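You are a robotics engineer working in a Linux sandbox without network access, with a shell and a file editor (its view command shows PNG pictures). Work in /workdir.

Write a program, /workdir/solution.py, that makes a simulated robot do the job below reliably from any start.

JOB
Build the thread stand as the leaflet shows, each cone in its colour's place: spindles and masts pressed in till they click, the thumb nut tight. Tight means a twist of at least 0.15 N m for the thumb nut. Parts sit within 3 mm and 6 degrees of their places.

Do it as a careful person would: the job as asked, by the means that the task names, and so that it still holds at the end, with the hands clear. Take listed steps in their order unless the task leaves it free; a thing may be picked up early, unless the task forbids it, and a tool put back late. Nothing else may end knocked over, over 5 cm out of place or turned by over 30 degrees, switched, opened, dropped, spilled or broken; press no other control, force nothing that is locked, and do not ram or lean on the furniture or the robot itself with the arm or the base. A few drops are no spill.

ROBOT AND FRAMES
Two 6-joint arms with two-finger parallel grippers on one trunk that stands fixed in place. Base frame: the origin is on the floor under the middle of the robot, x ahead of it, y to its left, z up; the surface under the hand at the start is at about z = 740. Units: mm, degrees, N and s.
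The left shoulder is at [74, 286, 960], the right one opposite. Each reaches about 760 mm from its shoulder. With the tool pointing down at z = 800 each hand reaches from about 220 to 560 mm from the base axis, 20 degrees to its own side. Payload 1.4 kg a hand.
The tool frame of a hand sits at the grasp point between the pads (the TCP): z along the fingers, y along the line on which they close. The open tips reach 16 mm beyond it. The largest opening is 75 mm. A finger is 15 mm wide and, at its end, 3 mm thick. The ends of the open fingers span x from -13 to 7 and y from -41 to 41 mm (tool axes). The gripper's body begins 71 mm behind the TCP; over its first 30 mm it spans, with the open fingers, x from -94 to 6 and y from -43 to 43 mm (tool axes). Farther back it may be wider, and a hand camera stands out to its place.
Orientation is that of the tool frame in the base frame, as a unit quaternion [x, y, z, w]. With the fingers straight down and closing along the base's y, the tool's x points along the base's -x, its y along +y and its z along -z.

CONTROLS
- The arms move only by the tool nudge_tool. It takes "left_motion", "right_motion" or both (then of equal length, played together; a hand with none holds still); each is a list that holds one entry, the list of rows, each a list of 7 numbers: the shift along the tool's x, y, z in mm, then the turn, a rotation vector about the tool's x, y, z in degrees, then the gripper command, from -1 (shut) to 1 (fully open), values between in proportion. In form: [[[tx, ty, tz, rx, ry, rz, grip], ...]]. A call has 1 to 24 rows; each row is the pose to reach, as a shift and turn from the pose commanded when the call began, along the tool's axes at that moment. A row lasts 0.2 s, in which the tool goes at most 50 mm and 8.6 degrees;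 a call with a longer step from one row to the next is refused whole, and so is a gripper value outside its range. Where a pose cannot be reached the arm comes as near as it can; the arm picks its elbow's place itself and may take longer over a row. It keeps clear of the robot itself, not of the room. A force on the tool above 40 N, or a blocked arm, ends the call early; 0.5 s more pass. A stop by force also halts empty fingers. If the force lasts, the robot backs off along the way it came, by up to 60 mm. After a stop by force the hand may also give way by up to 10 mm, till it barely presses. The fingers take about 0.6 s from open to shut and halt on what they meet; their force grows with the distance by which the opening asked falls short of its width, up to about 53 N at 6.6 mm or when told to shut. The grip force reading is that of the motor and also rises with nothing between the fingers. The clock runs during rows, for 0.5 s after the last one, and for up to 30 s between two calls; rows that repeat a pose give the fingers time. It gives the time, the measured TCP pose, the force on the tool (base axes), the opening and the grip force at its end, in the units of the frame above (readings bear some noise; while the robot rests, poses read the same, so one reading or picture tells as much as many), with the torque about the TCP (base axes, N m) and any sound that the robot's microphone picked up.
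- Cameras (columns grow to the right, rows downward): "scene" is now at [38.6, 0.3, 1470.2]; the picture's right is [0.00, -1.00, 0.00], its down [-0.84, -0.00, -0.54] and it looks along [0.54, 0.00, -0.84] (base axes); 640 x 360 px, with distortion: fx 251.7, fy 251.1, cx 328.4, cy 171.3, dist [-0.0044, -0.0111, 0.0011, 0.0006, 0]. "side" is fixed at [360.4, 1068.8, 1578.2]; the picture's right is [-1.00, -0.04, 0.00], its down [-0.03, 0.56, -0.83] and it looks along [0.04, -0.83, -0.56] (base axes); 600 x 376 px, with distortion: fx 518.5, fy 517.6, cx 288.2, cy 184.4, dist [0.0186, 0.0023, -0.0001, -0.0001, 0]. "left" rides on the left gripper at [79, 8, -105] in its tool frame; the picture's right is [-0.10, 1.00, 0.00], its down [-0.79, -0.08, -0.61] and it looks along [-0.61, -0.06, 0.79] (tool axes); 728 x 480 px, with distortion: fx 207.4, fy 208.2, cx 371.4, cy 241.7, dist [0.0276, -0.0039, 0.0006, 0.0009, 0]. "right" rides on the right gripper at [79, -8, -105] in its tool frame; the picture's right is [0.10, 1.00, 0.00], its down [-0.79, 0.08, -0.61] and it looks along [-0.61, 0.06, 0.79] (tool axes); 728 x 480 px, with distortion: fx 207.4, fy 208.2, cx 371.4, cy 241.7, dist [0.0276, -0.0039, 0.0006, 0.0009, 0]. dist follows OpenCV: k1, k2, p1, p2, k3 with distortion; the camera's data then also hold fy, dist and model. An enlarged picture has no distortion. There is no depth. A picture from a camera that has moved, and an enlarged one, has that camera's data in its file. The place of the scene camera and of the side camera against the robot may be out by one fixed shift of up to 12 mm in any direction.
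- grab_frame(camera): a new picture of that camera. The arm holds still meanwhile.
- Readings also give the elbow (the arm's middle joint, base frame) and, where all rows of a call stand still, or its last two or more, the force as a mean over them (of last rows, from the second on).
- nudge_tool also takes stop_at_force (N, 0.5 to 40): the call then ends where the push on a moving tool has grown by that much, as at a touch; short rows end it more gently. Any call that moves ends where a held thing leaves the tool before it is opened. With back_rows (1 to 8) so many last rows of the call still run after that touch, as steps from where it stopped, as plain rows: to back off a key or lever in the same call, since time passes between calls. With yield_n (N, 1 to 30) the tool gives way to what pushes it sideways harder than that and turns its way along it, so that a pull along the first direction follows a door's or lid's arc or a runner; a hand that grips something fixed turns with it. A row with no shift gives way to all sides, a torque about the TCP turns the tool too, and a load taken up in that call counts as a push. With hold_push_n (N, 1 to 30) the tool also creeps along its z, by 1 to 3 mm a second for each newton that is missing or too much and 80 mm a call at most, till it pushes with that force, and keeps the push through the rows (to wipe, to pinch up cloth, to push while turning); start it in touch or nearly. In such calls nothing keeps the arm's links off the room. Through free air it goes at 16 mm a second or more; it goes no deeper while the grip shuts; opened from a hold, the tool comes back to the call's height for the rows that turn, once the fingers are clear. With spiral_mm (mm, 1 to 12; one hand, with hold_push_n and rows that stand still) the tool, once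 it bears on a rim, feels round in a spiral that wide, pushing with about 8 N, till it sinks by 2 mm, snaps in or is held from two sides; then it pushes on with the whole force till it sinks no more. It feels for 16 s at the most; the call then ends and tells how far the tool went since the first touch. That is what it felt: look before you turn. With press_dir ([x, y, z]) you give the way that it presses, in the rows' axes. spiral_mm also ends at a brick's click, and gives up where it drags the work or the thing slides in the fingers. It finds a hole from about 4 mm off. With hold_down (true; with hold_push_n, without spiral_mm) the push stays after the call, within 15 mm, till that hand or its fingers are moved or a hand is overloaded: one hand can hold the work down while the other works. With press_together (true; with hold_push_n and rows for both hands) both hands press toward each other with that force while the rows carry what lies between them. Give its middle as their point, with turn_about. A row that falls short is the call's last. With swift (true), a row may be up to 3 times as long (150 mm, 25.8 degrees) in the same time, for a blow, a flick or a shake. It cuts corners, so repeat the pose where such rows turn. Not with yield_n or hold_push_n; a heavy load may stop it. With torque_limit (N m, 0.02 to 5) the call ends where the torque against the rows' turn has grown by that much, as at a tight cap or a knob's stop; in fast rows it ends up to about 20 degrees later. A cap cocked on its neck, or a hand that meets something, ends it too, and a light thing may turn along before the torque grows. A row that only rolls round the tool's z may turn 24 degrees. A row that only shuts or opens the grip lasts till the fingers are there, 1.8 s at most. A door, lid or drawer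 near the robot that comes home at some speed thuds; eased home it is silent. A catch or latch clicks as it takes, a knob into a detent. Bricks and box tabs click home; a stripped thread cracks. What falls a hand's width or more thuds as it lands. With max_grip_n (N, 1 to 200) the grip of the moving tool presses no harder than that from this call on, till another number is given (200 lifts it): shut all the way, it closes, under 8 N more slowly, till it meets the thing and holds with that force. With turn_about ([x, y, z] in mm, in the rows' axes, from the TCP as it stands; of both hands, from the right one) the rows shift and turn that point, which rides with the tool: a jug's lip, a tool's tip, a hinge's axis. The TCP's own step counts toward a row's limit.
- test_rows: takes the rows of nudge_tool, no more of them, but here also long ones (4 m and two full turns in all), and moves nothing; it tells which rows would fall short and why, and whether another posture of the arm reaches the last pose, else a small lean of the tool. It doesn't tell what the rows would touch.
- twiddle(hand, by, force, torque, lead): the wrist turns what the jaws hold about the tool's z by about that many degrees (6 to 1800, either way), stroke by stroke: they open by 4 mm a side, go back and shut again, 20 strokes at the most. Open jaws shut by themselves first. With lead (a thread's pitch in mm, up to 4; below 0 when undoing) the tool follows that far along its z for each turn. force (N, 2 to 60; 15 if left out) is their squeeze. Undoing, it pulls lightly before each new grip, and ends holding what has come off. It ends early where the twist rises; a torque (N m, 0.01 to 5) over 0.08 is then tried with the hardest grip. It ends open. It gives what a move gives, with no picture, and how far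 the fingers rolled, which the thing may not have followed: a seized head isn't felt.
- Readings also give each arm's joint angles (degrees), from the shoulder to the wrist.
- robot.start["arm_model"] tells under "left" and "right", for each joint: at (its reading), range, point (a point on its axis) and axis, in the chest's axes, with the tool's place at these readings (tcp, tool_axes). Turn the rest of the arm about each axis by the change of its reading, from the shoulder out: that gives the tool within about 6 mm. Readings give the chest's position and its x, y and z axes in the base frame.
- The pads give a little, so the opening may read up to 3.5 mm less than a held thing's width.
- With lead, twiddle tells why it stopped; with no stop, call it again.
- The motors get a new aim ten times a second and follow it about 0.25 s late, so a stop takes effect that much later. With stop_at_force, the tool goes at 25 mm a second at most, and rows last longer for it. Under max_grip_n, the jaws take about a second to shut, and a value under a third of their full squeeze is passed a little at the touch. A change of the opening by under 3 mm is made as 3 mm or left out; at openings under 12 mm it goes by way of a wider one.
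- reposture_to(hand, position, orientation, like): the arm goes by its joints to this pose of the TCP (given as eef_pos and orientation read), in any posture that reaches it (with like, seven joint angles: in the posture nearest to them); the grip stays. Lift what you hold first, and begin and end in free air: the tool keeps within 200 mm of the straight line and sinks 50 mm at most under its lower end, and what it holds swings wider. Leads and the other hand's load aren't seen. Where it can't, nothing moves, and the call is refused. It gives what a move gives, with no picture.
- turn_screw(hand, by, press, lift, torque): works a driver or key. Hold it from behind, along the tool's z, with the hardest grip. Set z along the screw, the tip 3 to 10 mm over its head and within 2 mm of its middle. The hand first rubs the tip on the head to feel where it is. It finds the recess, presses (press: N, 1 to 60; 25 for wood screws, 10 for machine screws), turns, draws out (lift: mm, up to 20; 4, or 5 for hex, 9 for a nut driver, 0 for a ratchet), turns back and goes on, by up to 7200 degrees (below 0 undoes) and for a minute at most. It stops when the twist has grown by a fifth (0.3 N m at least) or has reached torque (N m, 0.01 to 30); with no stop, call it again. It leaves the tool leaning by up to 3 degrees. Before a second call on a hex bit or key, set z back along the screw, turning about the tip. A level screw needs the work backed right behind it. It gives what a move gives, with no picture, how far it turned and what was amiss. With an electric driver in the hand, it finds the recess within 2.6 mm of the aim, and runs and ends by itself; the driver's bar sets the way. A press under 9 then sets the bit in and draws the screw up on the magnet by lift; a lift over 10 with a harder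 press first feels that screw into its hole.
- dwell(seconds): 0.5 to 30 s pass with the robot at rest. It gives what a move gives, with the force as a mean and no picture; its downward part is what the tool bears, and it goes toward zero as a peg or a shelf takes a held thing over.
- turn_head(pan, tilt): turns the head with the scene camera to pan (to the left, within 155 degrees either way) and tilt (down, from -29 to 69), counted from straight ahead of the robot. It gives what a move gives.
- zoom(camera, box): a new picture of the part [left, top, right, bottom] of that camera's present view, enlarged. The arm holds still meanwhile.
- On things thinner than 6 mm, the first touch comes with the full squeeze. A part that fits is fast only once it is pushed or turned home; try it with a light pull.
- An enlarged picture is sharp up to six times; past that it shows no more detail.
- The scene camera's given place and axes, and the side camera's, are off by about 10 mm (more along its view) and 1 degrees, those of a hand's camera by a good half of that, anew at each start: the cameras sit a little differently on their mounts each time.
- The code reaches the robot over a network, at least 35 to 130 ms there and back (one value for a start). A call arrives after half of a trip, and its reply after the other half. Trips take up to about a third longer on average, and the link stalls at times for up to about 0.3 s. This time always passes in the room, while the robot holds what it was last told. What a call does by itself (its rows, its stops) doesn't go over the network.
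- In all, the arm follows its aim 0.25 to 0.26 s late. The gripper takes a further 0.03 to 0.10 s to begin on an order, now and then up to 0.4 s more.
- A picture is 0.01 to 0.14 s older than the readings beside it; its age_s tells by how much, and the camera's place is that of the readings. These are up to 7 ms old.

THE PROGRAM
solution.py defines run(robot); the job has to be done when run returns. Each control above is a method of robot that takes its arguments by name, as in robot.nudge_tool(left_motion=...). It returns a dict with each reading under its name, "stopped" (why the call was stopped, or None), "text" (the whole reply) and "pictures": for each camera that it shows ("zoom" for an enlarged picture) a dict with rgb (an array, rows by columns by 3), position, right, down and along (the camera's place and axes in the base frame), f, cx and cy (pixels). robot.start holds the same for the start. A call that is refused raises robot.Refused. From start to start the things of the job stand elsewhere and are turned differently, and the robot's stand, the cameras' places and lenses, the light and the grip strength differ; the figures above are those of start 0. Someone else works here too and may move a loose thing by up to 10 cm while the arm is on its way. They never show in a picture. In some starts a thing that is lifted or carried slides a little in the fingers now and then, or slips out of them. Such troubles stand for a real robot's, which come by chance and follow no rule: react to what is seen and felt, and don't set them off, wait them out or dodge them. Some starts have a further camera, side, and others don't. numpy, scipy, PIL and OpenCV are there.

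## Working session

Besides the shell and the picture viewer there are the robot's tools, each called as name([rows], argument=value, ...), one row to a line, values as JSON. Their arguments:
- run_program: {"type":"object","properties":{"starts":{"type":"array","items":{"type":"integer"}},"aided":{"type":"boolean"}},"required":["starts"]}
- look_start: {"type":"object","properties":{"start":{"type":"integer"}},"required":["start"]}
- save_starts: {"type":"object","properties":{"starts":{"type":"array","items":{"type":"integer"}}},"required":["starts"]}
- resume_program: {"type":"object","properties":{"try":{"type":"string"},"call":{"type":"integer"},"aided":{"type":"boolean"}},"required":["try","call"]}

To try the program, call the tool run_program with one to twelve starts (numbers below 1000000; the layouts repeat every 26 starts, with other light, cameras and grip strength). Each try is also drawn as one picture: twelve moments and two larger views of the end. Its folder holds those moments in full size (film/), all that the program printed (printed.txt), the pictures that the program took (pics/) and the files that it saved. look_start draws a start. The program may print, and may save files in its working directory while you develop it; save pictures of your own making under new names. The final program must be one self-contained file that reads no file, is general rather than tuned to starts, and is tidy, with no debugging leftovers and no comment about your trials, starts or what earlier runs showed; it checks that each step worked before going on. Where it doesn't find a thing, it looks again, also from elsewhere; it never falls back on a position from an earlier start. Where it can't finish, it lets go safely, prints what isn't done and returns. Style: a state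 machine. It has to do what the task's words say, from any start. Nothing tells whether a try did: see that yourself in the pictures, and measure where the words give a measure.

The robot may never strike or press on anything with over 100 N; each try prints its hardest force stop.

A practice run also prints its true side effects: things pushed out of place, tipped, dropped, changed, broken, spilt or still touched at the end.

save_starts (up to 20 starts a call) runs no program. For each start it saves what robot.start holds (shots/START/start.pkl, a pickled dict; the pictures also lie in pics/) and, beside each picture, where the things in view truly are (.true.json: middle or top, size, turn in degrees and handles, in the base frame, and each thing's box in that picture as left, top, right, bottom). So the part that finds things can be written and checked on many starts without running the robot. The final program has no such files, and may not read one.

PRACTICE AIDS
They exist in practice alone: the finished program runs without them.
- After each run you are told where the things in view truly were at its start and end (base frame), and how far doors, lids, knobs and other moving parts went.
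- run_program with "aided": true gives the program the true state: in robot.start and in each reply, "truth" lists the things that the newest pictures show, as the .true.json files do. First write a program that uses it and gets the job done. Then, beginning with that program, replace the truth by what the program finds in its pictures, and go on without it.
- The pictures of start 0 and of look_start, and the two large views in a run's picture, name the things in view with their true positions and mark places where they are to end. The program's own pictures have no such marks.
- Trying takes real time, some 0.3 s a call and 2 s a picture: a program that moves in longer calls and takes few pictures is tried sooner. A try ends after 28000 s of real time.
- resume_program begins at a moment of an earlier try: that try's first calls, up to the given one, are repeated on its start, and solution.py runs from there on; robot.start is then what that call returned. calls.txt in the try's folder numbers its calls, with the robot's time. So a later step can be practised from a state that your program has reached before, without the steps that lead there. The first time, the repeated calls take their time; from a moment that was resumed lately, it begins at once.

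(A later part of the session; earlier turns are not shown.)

```bash
cd /workdir; cat src/00_head.py src/10_math.py src/20_shape.py src/25_parts.py
```

```text
"""Builds the thread stand as its leaflet shows."""

import contextlib
import copy
import functools
import itertools

import cv2
import numpy as np
from scipy.linalg import block_diag
from scipy.sparse.csgraph import dijkstra
from scipy.spatial import ConvexHull
from scipy.spatial.transform import Rotation


class Setback(Exception):
    """A step did not work out; the state machine decides what to try next."""
# ---------------------------------------------------------------- geometry

EX, EY, EZ = np.eye(3)
inv = np.linalg.inv
norm = np.linalg.norm


def unit(v):
    v = np.asarray(v, float)
    return v / np.maximum(norm(v, axis=-1, keepdims=True), 1e-9)


def rotation(vector):
    """Rotation matrix of a rotation vector in degrees."""
    return cv2.Rodrigues(np.radians(np.asarray(vector, float)))[0]


def rotvec(R):
    return Rotation.from_matrix(R).as_rotvec(degrees=True)


def about(k, degrees):
    """Rotation matrices about the k-th axis."""
    a = np.radians(degrees)
    i, j = (k + 1) % 3, (k + 2) % 3
    R = np.zeros(np.shape(a) + (3, 3))
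    R[..., k, k] = 1
    R[..., i, i] = R[..., j, j] = np.cos(a)
    R[..., j, i] = np.sin(a)
    R[..., i, j] = -np.sin(a)
    return R


def frame(R=np.eye(3), p=(0, 0, 0)):
    M = np.zeros(np.broadcast_shapes(np.shape(R)[:-2], np.shape(p)[:-1]) + (4, 4))
    M[..., :3, :3], M[..., :3, 3], M[..., 3, 3] = R, p, 1
    return M


def shift(x=0.0, y=0.0, z=0.0):
    return frame(p=(x, y, z))


def spin(degrees):
    return frame(about(2, degrees))


def apply(M, points):
    """Points carried by a pose, or by each of several poses."""
    points = np.asarray(points, float)
    if points.ndim == 1:
        return M[..., :3, :3] @ points + M[..., :3, 3]
    return points @ np.swapaxes(M[..., :3, :3], -1, -2) + M[..., None, :3, 3]


def change(A, B):
    """Shift (mm) and turn (degrees), in world axes, that take pose A to pose B."""
    turn = rotvec(B[..., :3, :3] @ np.swapaxes(A[..., :3, :3], -1, -2))
    return np.concatenate([B[..., :3, 3] - A[..., :3, 3], turn], -1)


def moved(A, d):
    d = np.asarray(d, float)
    R = rotation(d[3:]) @ A[:3, :3] if len(d) > 3 else A[..., :3, :3]
    return frame(R, A[..., :3, 3] + d[:3])


def turned(A, vector, pivot):
    """Pose A after a turn about a point."""
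    R = rotation(vector)
    return frame(R, pivot - R @ pivot) @ A


def between(A, B, count):
    """Evenly spaced poses after A, ending with B."""
    d = change(A, B)
    return np.array([moved(A, d * (k + 1) / count) for k in range(count)])


def angle(a, b):
    return np.degrees(np.arccos(np.clip((unit(a) * unit(b)).sum(-1), -1, 1)))


def bearing(v):
    return np.degrees(np.arctan2(v[..., 1], v[..., 0]))


def heading(degrees):
    return about(2, degrees)[..., 0]


def wrap(degrees, period=360.0):
    return (degrees + period / 2) % period - period / 2


def swing(a, b):
    """The rotation vector of the smallest turn from direction a to direction b."""
    axis = np.cross(a, b)
    return unit(axis if norm(axis) > 1e-6 else np.cross(a, (0.3, 0.9, 0.1))) * angle(a, b)


def aimed(azimuth, pitch, roll=0.0):
    """Tool orientation: fingers towards the azimuth, so far under the horizontal."""
    return about(2, azimuth) @ about(1, np.add(pitch, 90)) @ about(2, roll)


def grid(*axes):
    """Every combination of the given values, one flat array for each."""
    return [a.ravel() for a in np.meshgrid(*[np.atleast_1d(a).astype(float) for a in axes], indexing='ij')]


def spread(mm, degrees):
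    """Covariance of a pose; each figure is one number or one per world axis."""
    return np.diag(np.r_[np.broadcast_to(mm, 3), np.broadcast_to(degrees, 3)].astype(float) ** 2 + 1e-8)
# ---------------------------------------------------------------- shapes

def circle(radius, centre=(0, 0), count=32):
    a = np.arange(count) * 2 * np.pi / count
    return np.c_[np.cos(a), np.sin(a)] * radius + centre


def rectangle(x0, x1, y0, y1, radius=0.0):
    corners = np.array([[x1, y1], [x0, y1], [x0, y0], [x1, y0]], float)
    if not radius:
        return corners
    inner = corners - radius * np.array([[1, 1], [-1, 1], [-1, -1], [1, -1]])
    return np.array([c + radius * heading(90 * k + a)[:2] for k, c in enumerate(inner) for a in range(0, 91, 15)])


def square(side, x=0.0):
    return rectangle(x - side / 2, x + side / 2, -side / 2, side / 2)


def level(outline, z):
    return np.c_[outline, np.full(len(outline), float(z))]


class Shape:
    """What a thing looks like (edges and round flanks) and the room it takes (convex solids)."""

    def __init__(self, step=1.0):
        self.step = step
        self.edges = np.zeros((0, 12))
        self.flanks = []
        self.solids = []
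        self.corners = []

    def edge(self, a, b, normal, other=None):
        a, b = np.asarray(a, float), np.asarray(b, float)
        count = max(1, int(round(norm(b - a) / self.step + 0.01)))
        points = a + np.outer((np.arange(count) + 0.5) / count, b - a)
        rest = np.r_[(b - a) / count, normal, normal if other is None else other]
        self.edges = np.vstack([self.edges, np.c_[points, np.tile(rest, (count, 1))]])
        return self

    def rim(self, outline, z, up=1, hole=False):
        ring = level(outline, z)
        for a, b in zip(ring, np.roll(ring, -1, 0)):
            self.edge(a, b, EZ * up, None if hole else unit(np.cross(b - a, EZ)))
        return self

    def bore(self, radius, z0, z1):
        return self.rim(circle(radius, count=20), z0, -1, True).rim(circle(radius, count=20), z1, 1, True)

    def solid(self, points):
        planes = ConvexHull(points).equations
        self.solids.append(planes[np.unique(planes.round(3), axis=0, return_index=True)[1]])
        self.corners.append(np.asarray(points, float))
        return self

    def prism(self, outline, z0, z1, foot=True, top=True):
        if foot:
            self.rim(outline, z0, -1)
        if top:
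            self.rim(outline, z1)
        if len(outline) == 4:
            ring = level(outline, z0)
            for before, a, after in zip(np.roll(ring, 1, 0), ring, np.roll(ring, -1, 0)):
                self.edge(a, a + EZ * (z1 - z0), unit(np.cross(a - before, EZ)), unit(np.cross(after - a, EZ)))
        return self.solid(np.vstack([level(outline, z0), level(outline, z1)]))

    def drum(self, z0, r0, z1, r1, foot=True, top=True, full=True):
        if foot:
            self.rim(circle(r0), z0, -1)
        if top:
            self.rim(circle(r1), z1)
        self.flanks.append((z0, r0, z1, r1, max(2, int(round((z1 - z0) / self.step + 0.01)))))
        if full:
            self.solid(np.vstack([level(circle(r0, count=16), z0), level(circle(r1, count=16), z1)]))
        return self

    def wall(self, z0, z1, inner, outer):
        """A ring whose inside is free."""
        for k in range(12):
            corners = np.vstack([circle(r, count=12)[[k - 1, k]] for r in (inner / 0.966, outer)])
            self.solid(np.vstack([level(corners, z0), level(corners, z1)]))
        return self

    def box(self, x0, x1, y0, y1, z0, z1):
        return self.solid(np.array(list(itertools.product((x0, x1), (y0, y1), (z0, z1)))))

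    def outline(self, eye):
        """Edge points, their steps along the edge, and which of them face an eye at this place."""
        e = self.edges
        sight = unit(eye - e[:, :3])
        facing = [np.maximum((sight * e[:, 6:9]).sum(1), (sight * e[:, 9:]).sum(1)) > 0.08]
        points, steps = [e[:, :3]], [e[:, 3:6]]
        for z0, r0, z1, r1, count in self.flanks:
            cosine = (r0 + (r1 - r0) * (eye[2] - z0) / (z1 - z0)) / max(norm(eye[:2]), 1e-6)
            for side in (-1, 1):
                out = heading(bearing(eye) + side * np.degrees(np.arccos(np.clip(cosine, -1, 1))))
                a, b = out * r0 + EZ * z0, out * r1 + EZ * z1
                points.append(a + np.outer((np.arange(count) + 0.5) / count, b - a))
                steps.append(np.tile((b - a) / count, (count, 1)))
                facing.append(np.full(count, abs(cosine) < 0.95))
        return np.vstack(points), np.vstack(steps), np.concatenate(facing)

    def hides(self, eye, points, margin):
        """Which points are behind this shape, grown by the margin."""
        hidden = np.zeros(len(points), bool)
        rays = points - eye
        for planes in self.solids:
            room = margin - planes[:, :3] @ eye - planes[:, 3]
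            rate = rays @ planes[:, :3].T
            t = room / np.where(np.abs(rate) < 1e-9, 1e-9, rate)
            enter = np.where(rate < 0, t, 0).max(1)
            leave = np.where(rate >= 0, t, 1).min(1)
            hidden |= np.maximum(enter, 0) < np.minimum(leave, 1)
        return hidden

    def distance(self, points):
        """A lower bound of each point's distance; below zero inside."""
        return np.min([(points @ s[:, :3].T + s[:, 3]).max(1) for s in self.solids], axis=0)

    def tips(self):
        return np.vstack(self.corners)

    def ball(self):
        middle = (self.tips.min(0) + self.tips.max(0)) / 2
        return middle, float(norm(self.tips - middle, axis=1).max())

    def beads(self):
        """Points that fill the shape."""
        points = [c[:, None] + (c - c[:, None]) * t for c in self.corners for t in np.linspace(0, 0.5, 9)]
        points = np.vstack([p.reshape(-1, 3) for p in points])
        points = points[np.argsort(-norm(points - self.ball[0], axis=1), kind='stable')]
        return points[np.unique(np.floor(points / 14), axis=0, return_index=True)[1]]


class Body:
    """Anything with a pose: a part, a fixture or a camera. It may ride on a parent."""

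    def __init__(self, kind, pose, parent=None, shape=None):
        self.kind = kind
        self.parent = parent
        self.local = pose
        self.shape = shape or SHAPES.get(kind)

    @property
    def pose(self):
        return self.parent.pose @ self.local if self.parent else self.local

    @pose.setter
    def pose(self, pose):
        self.local = inv(self.parent.pose) @ pose if self.parent else pose

    @property
    def at(self):
        return self.pose[:3, 3]

    @property
    def axis(self):
        return self.pose[:3, 2]

    @property
    def middle(self):
        return apply(self.pose, self.shape.ball[0])

    def attach(self, parent):
        pose = self.pose
        self.parent = parent
        self.pose = pose

    def rides(self, other):
        return self is other or (self.parent is not None and self.parent.rides(other))


def clearance(points, radii, bodies, enough=30.0):
    """For each set of balls (sets by balls by 3), the gap to the nearest of the bodies."""
    flat = points.reshape(-1, 3)
    radii = np.broadcast_to(radii, points.shape[:2]).ravel()
    low, high = flat.min(0), flat.max(0)
    gaps = np.full(len(flat), enough)
    for body in bodies:
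        middle, reach = body.middle, body.shape.ball[1] + enough
        if norm(middle - np.clip(middle, low, high)) > reach + radii.max():
            continue
        near = np.flatnonzero(((flat - middle) ** 2).sum(1) < (reach + radii) ** 2)
        if len(near):
            found = body.shape.distance(apply(inv(body.pose), flat[near])) - radii[near]
            gaps[near] = np.minimum(gaps[near], found)
    return gaps.reshape(points.shape[:2]).min(1)
# ---------------------------------------------------------------- the things of the job

TABLE_TOP, MAT_TOP = 740.0, 749.0
MAT_HALF = np.array([159.8, 420.0])
PLATE_TOP, SOCKET_X, SOCKET_TOP, PITCH_Y = 19.2, 67.0, 44.5, 85.0
LEAFLET_FACE = frame(about(1, -60), (0, 0, 3))

# The leaflet's steps: for each part, its name and its place in the base's axes.
ROW = (0, PITCH_Y, -PITCH_Y)
LEAFLET = [
    [('spindle', (0, y, 6)) for y in ROW],
    [('dish', (0, y, 20)) for y in ROW],
    [('holder', (0, y, 24)) for y in ROW],
    [(f'{colour} cone', (0, y, 24)) for colour, y in zip(('pink', 'navy', 'yellow'), ROW)],
    [('black mast', (SOCKET_X, 0, 23))],
    [('silver mast', (SOCKET_X, 0, 133))],
    [('guide', (SOCKET_X, 0, 245))],
    [('collar', (SOCKET_X, 0, 261))],
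    [('nut', (SOCKET_X, 0, 269))],
]


def mat_shape():
    x, y = MAT_HALF
    return Shape(2.5).rim(rectangle(-x, x, -y, y), 0, hole=True).box(-x, x, -y, y, -9, 0)


def base_shape():
    shape = Shape().prism(rectangle(-39.1, 89.8, -130, 130, 20), 0, PLATE_TOP, foot=False)
    shape.prism(square(31.0, SOCKET_X), PLATE_TOP, SOCKET_TOP, foot=False)
    for y in (-PITCH_Y, 0, PITCH_Y):
        shape.rim(circle(4.2, (0, y), 20), PLATE_TOP, hole=True)
    return shape.rim(square(12.55, SOCKET_X), SOCKET_TOP, hole=True)


def spindle_shape():
    shape = Shape().drum(0, 1.9, 3, 3.9, top=False).drum(3, 3.9, 14, 3.9, False, False).drum(14, 6.8, 17, 6.8)
    return shape.drum(17, 3.9, 95, 3.9, False, False).drum(95, 3.9, 99, 1.7, False)


def dish_shape():
    shape = Shape().drum(0, 27.1, 1.9, 29.1, top=False, full=False).drum(1.9, 29.1, 11, 29.1, full=False)
    shape.wall(2, 11, 27, 29).rim(circle(27), 11, hole=True).bore(7.5, 0, 4)
    return shape.solid(np.vstack([level(circle(27, count=16), z) for z in (0, 4)]))


def holder_shape():
    shape = Shape().drum(0, 7.9, 45, 7.9, False, False).bore(4.5, 0, 45)
    profile = np.array([[17.2, 0], [13.7, 41], [10.85, 45]])
    for k in range(8):
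        out, side = heading(45 * k), heading(45 * k + 90)
        ridge = np.outer(profile[:, 0], out) + np.outer(profile[:, 1], EZ)
        for way in (-side, side):
            shape.edge(out * 8 + way * 1.2, ridge[0] + way * 1.2, way)
            shape.edge(ridge[0] + way * 1.2, ridge[1] + way * 1.2, way, out)
            shape.edge(ridge[1] + way * 1.2, ridge[2] + way * 1.2, way, unit(out + EZ))
        if k < 4:
            shape.solid(np.vstack([r + way * 1.2 for r in (ridge, ridge * (-1, -1, 1)) for way in (-side, side)]))
    return shape


def cone_shape():
    shape = Shape().drum(0, 20.1, 8, 19.6, top=False).drum(8.7, 27.7, 96, 19.6).rim(circle(18.6), 0, -1, True)
    return shape.drum(98, 12.4, 105, 11.9, False).rim(circle(10.3), 105, hole=True)


def black_shape():
    shape = Shape().prism(square(12), 0, 22.5, top=False).prism(square(17.7), 22.3, 132)
    return shape.rim(square(12.6), 132, hole=True)


def silver_shape():
    shape = Shape().prism(square(12), 0, 22.5, top=False).prism(square(15.7), 22.3, 111.8)
    shape.prism(square(10), 111.7, 123, False, False).box(-4, 4, -4, 4, 123, 128)
    return shape.drum(128, 2.8, 146.7, 2.8, False, False).drum(146.7, 2.8, 148, 2, False)


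def guide_shape():
    shape = Shape().prism(square(23.5), 0, 15.8).rim(square(10.8), 15.8, hole=True)
    shape.prism(rectangle(-76, -58, -97.8, 97.8), 0, 9.8).prism(rectangle(-60, -10, -7.6, 7.6), 0, 9.8)
    for y in (-PITCH_Y, 0, PITCH_Y):
        shape.rim(circle(5.8, (-SOCKET_X, y), 20), 11, hole=True)
    return shape


def nut_shape():
    shape = Shape().drum(0, 7.4, 2.9, 7.4, top=False).drum(2.9, 12.6, 14, 12.6, False, False, False)
    return shape.prism(circle(11.7), 2.9, 14).bore(3.2, 0, 14)


def leaflet_shape():
    face = apply(LEAFLET_FACE, level(rectangle(0, 300, -211, 211), 0))
    shape = Shape(4.0).solid(np.vstack([face, face * (1, 1, 0)]))
    for a, b in zip(face, np.roll(face, -1, 0)):
        shape.edge(a, b, LEAFLET_FACE[:3, 2])
    return shape


def finger_shape(side):
    """A finger, with its inner face on y = 0."""
    tip = [(x, t, 15.6) for x in (-5, 6.3) for t in (0, 2.2)]
    waist = [(x, t, -13) for x in (-30, 6.5) for t in (0, 7)]
    root = [(x, t, z) for x, z in ((-65, -50), (6, -50), (-80, -70), (6, -70)) for t in (0, 24)]
    shape = Shape().solid(np.array(tip + waist) * (1, side, 1)).solid(np.array(waist + root) * (1, side, 1))
    for a, b in (((-4.33, -0.43, 15), (-40.5, 1.38, -25)), ((6.3, 2.09, 14.5), (6.54, 6.82, -12.8)),
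                 ((6.54, 6.82, -12.8), (6.04, 23.1, -50)), ((5.3, 0.3, 15.6), (5.3, 2.5, 15.6))):
        shape.edge(np.multiply(a, (1, side, 1)), np.multiply(b, (1, side, 1)), EX)
    return shape


SHAPES = {
    'table': Shape().box(-100, 1200, -1200, 1200, -100, 0),
    'trunk': Shape().box(-200, 170, -420, 420, 600, 915).box(-100, 70, -70, 70, 900, 1600),
    'mat': mat_shape(),
    'leaflet': leaflet_shape(),
    'spindle block': Shape().prism(square(24.7), 0, 17.8),
    'mast block': Shape().prism(square(28.4), 0, 24.5),
    'peg': Shape().drum(0, 7, 8, 7, top=False),
    'base': base_shape(),
    'spindle': spindle_shape(),
    'dish': dish_shape(),
    'holder': holder_shape(),
    'cone': cone_shape(),
    'black mast': black_shape(),
    'silver mast': silver_shape(),
    'guide': guide_shape(),
    'collar': Shape().drum(0.3, 10.9, 7.65, 10.9).bore(3.8, 0, 8),
    'nut': nut_shape(),
    'finger': finger_shape(1),
    'thumb': finger_shape(-1),
    'palm': Shape().box(-94, 6, -43, 43, -101, -66).box(-76, -12, -32, 32, -205, -101),
    'lens': Shape().box(-14, 14, -14, 14, -25, 2),
}


class Part(Body):
    """A part to be fitted; `sunk` is how far it must rise to come free."""

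    def __init__(self, name, pose, sunk=0.0, parent=None):
        super().__init__('cone' if name.endswith('cone') else name, pose, parent)
        self.name = name
        self.sunk = sunk
        self.seat = None
        self.onward = []

    @property
    def corners(self):
        return apply(self.pose, self.shape.beads)


class Seat(Part):
    """The place of a part in the stand, and the leaflet's step that fills it."""

    def __init__(self, step, name, place, base):
        super().__init__(name, shift(*place), parent=base)
        self.step = step
```

```bash
cd /workdir; cat src/30_vision.py src/40_kinematics.py
```

```text
# ---------------------------------------------------------------- seeing

PIXEL_ORIGIN = -0.5
EDGE_CONTRAST = 0.03
EDGE_NOISE = 2.0


def camera_pose(picture):
    u, _, vt = np.linalg.svd(np.array([picture['right'], picture['down'], picture['along']], float).T)
    return frame(u @ vt, picture['position'])


class View:
    """A picture, and the camera (a Body) that took it."""

    def __init__(self, picture, eye):
        self.eye = eye
        self.rgb = np.asarray(picture['rgb'])
        self.size = np.array(self.rgb.shape[1::-1])
        self.f = np.array([picture['f'], picture.get('fy', picture['f'])], float)
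        self.c = np.array([picture['cx'], picture['cy']], float) + PIXEL_ORIGIN
        self.dist = np.array(picture.get('dist', np.zeros(5)), float)

    def tone(self):
        return cv2.GaussianBlur(np.log(self.rgb.astype(np.float32) + 25), (0, 0), 0.8)

    def project(self, points):
        """Pixels and depths of world points."""
        c = (np.asarray(points, float) - self.eye.at) @ self.eye.pose[:3, :3]
        xy = np.clip(c[..., :2] / np.maximum(c[..., 2:], 1.0), -2.6, 2.6)
        if self.dist.any():
            k1, k2, p1, p2, k3 = self.dist
            x, y = xy[..., 0], xy[..., 1]
            r = np.minimum(x * x + y * y, 5.0)
            s = 1 + r * (k1 + r * (k2 + r * k3))
            xy = np.stack([x * s + 2 * p1 * x * y + p2 * (r + 2 * x * x),
                           y * s + 2 * p2 * x * y + p1 * (r + 2 * y * y)], -1)
        return xy * self.f + self.c, c[..., 2]

    def covers(self, points, border=3):
        uv, depth = self.project(points)
        return (depth > 15) & (uv > border).all(-1) & (uv < self.size - 1 - border).all(-1)

    def faces(self, body):
        """Whether some of the body may be in the picture."""
        uv, depth = self.project(body.middle)
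        reach = body.shape.ball[1]
        outside = norm(uv - np.clip(uv, 0, self.size))
        return depth > -reach and (depth < 2 * reach or outside < 2 * reach * self.f[0] / depth)

    def on_level(self, uv, z):
        """Where the rays of these pixels meet the height z."""
        K = np.array([[self.f[0], 0, self.c[0]], [0, self.f[1], self.c[1]], [0, 0, 1]])
        xy = cv2.undistortPoints(np.asarray(uv, float).reshape(-1, 1, 2), K, self.dist)[:, 0]
        rays = np.c_[xy, np.ones(len(xy))] @ self.eye.pose[:3, :3].T
        points = self.eye.at + rays * ((z - self.eye.at[2]) / np.minimum(rays[:, 2:], -1e-3))
        return points.reshape(np.shape(uv)[:-1] + (3,))

    def sample(self, image, uv):
        uv = np.asarray(uv, np.float32)
        return cv2.remap(image, uv[..., 0], uv[..., 1], cv2.INTER_LINEAR, borderMode=cv2.BORDER_REPLICATE)


def hidden(eye, points, bodies, margin):
    """Which points one of the bodies hides from an eye at this place."""
    covered = np.zeros(len(points), bool)
    rays = unit(points - eye)
    for body in bodies:
        way = body.middle - eye
        along = rays @ way
        near = (way @ way - np.maximum(along, 0) ** 2 < (body.shape.ball[1] + abs(margin)) ** 2) & ~covered
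        if near.any():
            back = inv(body.pose)
            covered[near] = body.shape.hides(apply(back, eye), apply(back, points[near]), margin)
    return covered


class Trace:
    """The visible edge points of one body in one view, and the picture's contrast across them."""

    def __init__(self, view, body, others, spacing=5.0):
        self.view, self.body = view, body
        eye = apply(inv(body.pose), view.eye.at)
        local, steps, facing = body.shape.outline(eye)
        points = apply(body.pose, local)
        index = np.flatnonzero(facing & view.covers(points))
        uv = view.project(points[index])[0]
        along = view.project(apply(body.pose, local[index] + steps[index]))[0] - uv
        run = np.floor(np.cumsum(norm(along, axis=1)) / spacing)
        keep = np.flatnonzero(np.diff(run, prepend=-1) > 0)
        keep = keep[~body.shape.hides(eye, local[index[keep]], -0.35)]
        keep = keep[~hidden(view.eye.at, points[index[keep]], [b for b in others if b is not body], -0.35)]
        self.index = index[keep]
        self.points, self.uv, self.along = points[self.index], uv[keep], unit(along[keep])
        self.across = self.along @ np.array([[0.0, 1], [-1, 0]])
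        self.rate = np.stack([((view.project(self.points + d * 0.2)[0] - self.uv) * self.across).sum(1) / 0.2
                              for d in np.eye(3)], 1)

    def jacobian(self, mover):
        """Pixels across the edge for each millimetre and degree that the mover goes."""
        sign = int(self.body.rides(mover)) - int(self.view.eye.rides(mover))
        return sign * np.c_[self.rate, np.cross(self.points - mover.at, self.rate) * np.pi / 180]

    def contrast(self, reach):
        """For each point, the step in tone at each pixel from -reach to reach across the edge."""
        offsets = np.arange(-reach - 1, reach + 2)
        grid = self.uv[:, None] + offsets[None, :, None] * self.across[:, None]
        lanes = [self.view.sample(self.view.tone, grid + k * self.along[:, None]) for k in (-2, 0, 2)]
        mean = sum(lanes) / 3
        across = norm(mean[:, 2:] - mean[:, :-2], axis=2) / 2
        along = norm(lanes[2] - lanes[0], axis=2)[:, 1:-1] / 4
        return np.maximum(across - along, 0)

    def ridges(self, reach):
        """Strength (0 to 1) of the edges found across each point, and their exact offsets."""
        g = self.contrast(reach + 1)
        before, here, after = g[:, :-2], g[:, 1:-1], g[:, 2:]
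        peak = (here >= before) & (here > after)
        fine = 0.5 * (after - before) / np.maximum(2 * here - before - after, 1e-6)
        strength = here ** 2 / (here ** 2 + EDGE_CONTRAST ** 2)
        return np.where(peak, strength, 0), np.arange(-reach, reach + 1) + np.where(peak, fine, 0)

    def support(self, slack=1.5):
        """For each point, how clearly the picture has an edge there."""
        if not len(self.uv):
            return np.zeros(0)
        strength, offsets = self.ridges(int(slack + 1))
        return (strength * (np.abs(offsets) <= slack)).max(1)


class Fit:
    """Moves bodies and cameras, as far as their covariances allow, till edges and pictures agree."""

    def __init__(self, pairs, free, scenery=None):
        self.pairs = pairs
        self.movers = list(free)
        self.offset = np.zeros(6 * len(self.movers))
        self.prior = block_diag(*free.values())
        self.cov = self.prior
        eyes = dict.fromkeys(view.eye for view, _ in pairs)
        self.scenery = {eye: scenery(eye) if scenery else [] for eye in eyes}

    def traces(self, spacing=5.0):
        traces = [Trace(view, body, self.scenery[view.eye], spacing) for view, body in self.pairs if view.faces(body)]
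        return [t for t in traces if len(t.uv)]

    def jacobian(self, trace):
        return np.hstack([trace.jacobian(m) for m in self.movers])

    def move(self, step):
        self.offset = self.offset + step
        for k, mover in enumerate(self.movers):
            mover.pose = moved(mover.pose, step[6 * k:6 * k + 6])

    def search(self, movers=9, draws=1500):
        """Tries many poses of the first movers round the present ones and takes the best."""
        traces = self.traces(9.0)
        if not traces:
            return self
        root = np.linalg.cholesky(self.cov)[:, :6 * movers]
        J = np.vstack([self.jacobian(t) for t in traces]) @ root
        doubt = norm(J, axis=1)
        reach = int(np.clip(3 * np.percentile(doubt, 90), 4, 90))
        ridges = np.vstack([t.ridges(reach)[0] for t in traces]).astype(np.float32)
        keep = np.flatnonzero(doubt < reach / 1.5)
        keep = keep[::len(keep) // 400 + 1]
        J, ridges, doubt = J[keep].astype(np.float32), ridges[keep], np.median(doubt)
        rows = np.arange(len(J)) * ridges.shape[1] + reach
        dice = np.random.default_rng(1)
        elite, width = np.zeros((1, J.shape[1]), np.float32), 1.3
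        while True:
            blur = max(1.0, 0.3 * width * doubt)
            near = np.exp(-0.5 * (np.subtract.outer(*[np.arange(2 * reach + 1)] * 2) / blur) ** 2)
            field = np.minimum(ridges @ near.astype(np.float32), 1).ravel()
            noise = dice.standard_normal((draws, J.shape[1]), np.float32) * width
            tried = np.vstack([elite, elite[dice.integers(len(elite), size=draws)] + noise])
            cells = np.clip(np.rint(tried @ J.T), -reach, reach).astype(np.int32) + rows
            score = field[cells].mean(1) - 0.002 * (tried ** 2).sum(1)
            elite = tried[np.argsort(-score)[:25]]
            width *= 0.55
            if width * doubt < 0.7:
                break
        self.move(root @ elite[0])
        return self

    def refine(self, gates=(4.0, 2.5, 1.5, 1.0)):
        information = inv(self.prior)
        for gate in gates:
            traces = self.traces()
            if not traces:
                break
            J = np.vstack([self.jacobian(t) for t in traces])
            found = [t.ridges(int(2 * gate + 2)) for t in traces]
            strength, offsets = (np.vstack(x) for x in zip(*found))
            rows, away, step = np.arange(len(J)), self.offset, np.zeros(len(self.prior))
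            for _ in range(4):
                weight = strength * np.exp(-0.5 * ((offsets - (J @ step)[:, None]) / gate) ** 2)
                best = weight.argmax(1)
                w = weight[rows, best] / EDGE_NOISE ** 2
                self.cov = inv(information + J.T @ (J * w[:, None]))
                step = self.cov @ (J.T @ (w * offsets[rows, best]) - information @ away)
            self.move(step)
        return self

    def solve(self, movers=9):
        """Takes the views in turn: each is searched within the doubt that the earlier ones have left."""
        pairs, views = self.pairs, list(dict.fromkeys(view for view, _ in self.pairs))
        for k, view in enumerate(views):
            self.pairs = [pair for pair in pairs if pair[0] is view]
            self.search(movers)
            self.pairs = [pair for pair in pairs if pair[0] in views[:k + 1]]
            self.refine()
        return self

    def support(self, subject=None):
        """The share of the visible edges (of one body, or in one view) that are confirmed, and their number."""
        found = [t.support() for t in self.traces() if subject in (None, t.body, t.view)]
        found = np.concatenate(found or [np.zeros(0)])
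        return (float(found.mean()) if len(found) else 0.0), len(found)

    def outcome(self, mover):
        """How far the mover has gone, and the covariance of its pose now."""
        k = 6 * self.movers.index(mover)
        return self.offset[k:k + 6], self.cov[k:k + 6, k:k + 6]
# ---------------------------------------------------------------- the arm's geometry

ROOT = np.array([60.0, 300.0, 960.0])
SHOULDER, UPPER_ARM, FOREARM, WRIST = 20.0, 264.0, np.array([245.0, 0, 60.0]), 74.0
TOOL = np.array([44.0, 0, 166.3])
STRAIGHT_ELBOW = np.degrees(np.arctan2(FOREARM[2], FOREARM[0]))
LOWEST = np.array([-100.0, -60, STRAIGHT_ELBOW + 8, -86, 8, -116])
HIGHEST = np.array([100.0, 110, 165, 86, 172, 116])
STIFFNESS = np.array([80.0, 80, 80, 12, 10, 10]) * np.pi / 180
FRICTION_LAG = np.array([0.12, 0.35, 0.15, 0.25, 0.15, 0.15])


def skeleton(side, q):
    """The tool's pose, and a point and the axis of each joint, for joint angles q."""
    q = np.asarray(q, float)
    R1 = about(2, -side * q[..., 0])
    R2 = R1 @ about(1, q[..., 1])
    R3 = R2 @ about(1, q[..., 2] - 90)
    R4 = R3 @ about(1, q[..., 3] - 90)
    R5 = R4 @ about(0, side * (q[..., 4] - 90))
    R6 = R5 @ about(2, side * q[..., 5]) * (-1, 1, -1)
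    root = np.broadcast_to(ROOT * (1, side, 1), R1.shape[:-1])
    shoulder = root + R1[..., 0] * SHOULDER
    elbow = shoulder + R2[..., 2] * UPPER_ARM
    knuckle = elbow + R3 @ FOREARM
    wrist = knuckle - R4[..., 2] * WRIST
    points = np.stack([root, shoulder, elbow, knuckle, wrist, wrist], -2)
    axes = np.stack([-side * R1[..., 2], *[R1[..., 1]] * 3, side * R4[..., 0], side * R5[..., 2]], -2)
    return frame(R6, wrist + R6 @ TOOL), points, axes


def forward(side, q):
    return skeleton(side, q)[0]


def inverse(side, pose):
    """Joint angles for tool poses; not a number where a pose is out of reach."""
    R = pose[..., :3, :3]
    wrist = pose[..., :3, 3] - R @ TOOL - ROOT * (1, side, 1)
    azimuth = bearing(wrist)
    R = about(2, -azimuth) @ R
    q5 = side * np.degrees(np.arcsin(np.clip(R[..., 1, 2], -1, 1)))
    lean = np.arctan2(-R[..., 0, 2], -R[..., 2, 2])
    out = norm(wrist[..., :2], axis=-1) - SHOULDER + WRIST * np.sin(lean)
    up = wrist[..., 2] + WRIST * np.cos(lean)
    fore = norm(FOREARM)
    cosine = (out ** 2 + up ** 2 - UPPER_ARM ** 2 - fore ** 2) / (2 * UPPER_ARM * fore)
    bend = np.arccos(np.where(np.abs(cosine) <= 1, cosine, np.nan))
    q2 = np.degrees(np.arctan2(out, up) - np.arctan2(fore * np.sin(bend), UPPER_ARM + fore * np.cos(bend)))
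    q3 = np.degrees(bend) + STRAIGHT_ELBOW
    q4 = np.degrees(lean) + 180 - q2 - q3
    R = about(0, -side * q5) @ about(1, -np.degrees(lean)) @ R
    q6 = side * bearing(-R[..., 0])
    return np.stack([-side * azimuth, q2, q3, q4, q5 + 90, q6], -1)


def slack(q):
    """Degrees left to the nearest joint limit; below zero where q is not feasible."""
    return np.nan_to_num(np.minimum(q - LOWEST, HIGHEST - q).min(-1), nan=-99.0)


def jacobian(side, q, point):
    """Millimetres (of the point) and degrees in world axes for each degree of each joint."""
    _, points, axes = skeleton(side, q)
    return np.vstack([np.cross(axes, point - points).T * np.pi / 180, axes.T])


class Calibration:
    """Learns from the hand camera's pictures where it truly is for given joint readings."""

    STAND, ZERO, GAIN, SAG, LOCAL, MOUNT = (slice(k, k + 6) for k in range(0, 36, 6))
    PRIOR = np.array([11, 11, 4, 0.4, 0.9, 0.9, 0.6, 1.5, 1.5, 3, 3, 3, 0.15, 0.25, 0.2, 0.2, 0.35, 0.1,
                      0.01, 0.1, 0.1, 0.3, 0.1, 0.05, 0.06, 0.08, 0.08, 0.12, 0.12, 0.12, 4, 4, 4, 0.45, 0.45, 0.45])
    NOISE = spread(0.05, 0.01)
    MEMORY = 60.0

    def __init__(self, side, mount, q):
        self.side = side
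        self.nominal = mount
        self.values = np.zeros(len(self.PRIOR))
        self.cov = np.diag(self.PRIOR ** 2)
        self.last = q

    def stand(self, values):
        root = frame(p=ROOT * (1, self.side, 1))
        return moved(root, values[self.STAND]) @ inv(root)

    def mount(self, values=None):
        return moved(self.nominal, (self.values if values is None else values)[self.MOUNT])

    def error(self, q, values):
        """True less read joint angles."""
        tool, points, axes = skeleton(self.side, q)
        lever = apply(tool, (-40, 0, -110))[..., None, :] - points
        weight = (np.cross(lever, (0, 0, -0.011)) * axes).sum(-1)
        return (values[self.ZERO] + values[self.LOCAL] + values[self.SAG] * weight
                + values[self.GAIN] * np.radians(q - np.array([0, 30, 80, 40, 90, 0])))

    def tool(self, q, values=None):
        values = self.values if values is None else values
        return self.stand(values) @ forward(self.side, q + self.error(q, values))

    def camera(self, q, values=None):
        return self.tool(q, values) @ self.mount(values)

    def joints(self, q):
        return apply(self.stand(self.values), skeleton(self.side, q + self.error(q, self.values))[1])

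    def jacobian(self, q, point):
        return jacobian(self.side, q + self.error(q, self.values), apply(inv(self.stand(self.values)), point))

    def solve(self, pose):
        """The joint readings at which the tool truly has this pose."""
        true = inverse(self.side, inv(self.stand(self.values)) @ pose)
        q = true - self.error(true - self.values[self.ZERO], self.values)
        return np.where(slack(true)[..., None] > -2, q, np.nan)

    def slope(self, q):
        nudges = self.values + np.eye(len(self.values)) * 0.05
        return change(self.camera(q), np.array([self.camera(q, v) for v in nudges])).T / 0.05

    def expect(self, q):
        """How the camera's pose depends on the values; what was learnt locally fades with the way gone since."""
        keep = np.ones(len(self.values))
        keep[self.LOCAL] = np.exp(-(norm(q - self.last) + 1) / self.MEMORY)
        self.values = self.values * keep
        self.cov = self.cov * np.outer(keep, keep) + np.diag(self.PRIOR ** 2 * (1 - keep ** 2))
        self.last = q
        return self.slope(q)

    def doubt(self, H):
        return H @ self.cov @ H.T + self.NOISE

    def learn(self, H, step, posterior):
        prior = self.doubt(H)
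        gain = self.cov @ H.T @ inv(prior)
        self.values = self.values + gain @ step
        self.cov = self.cov - gain @ (prior - posterior) @ gain.T
```

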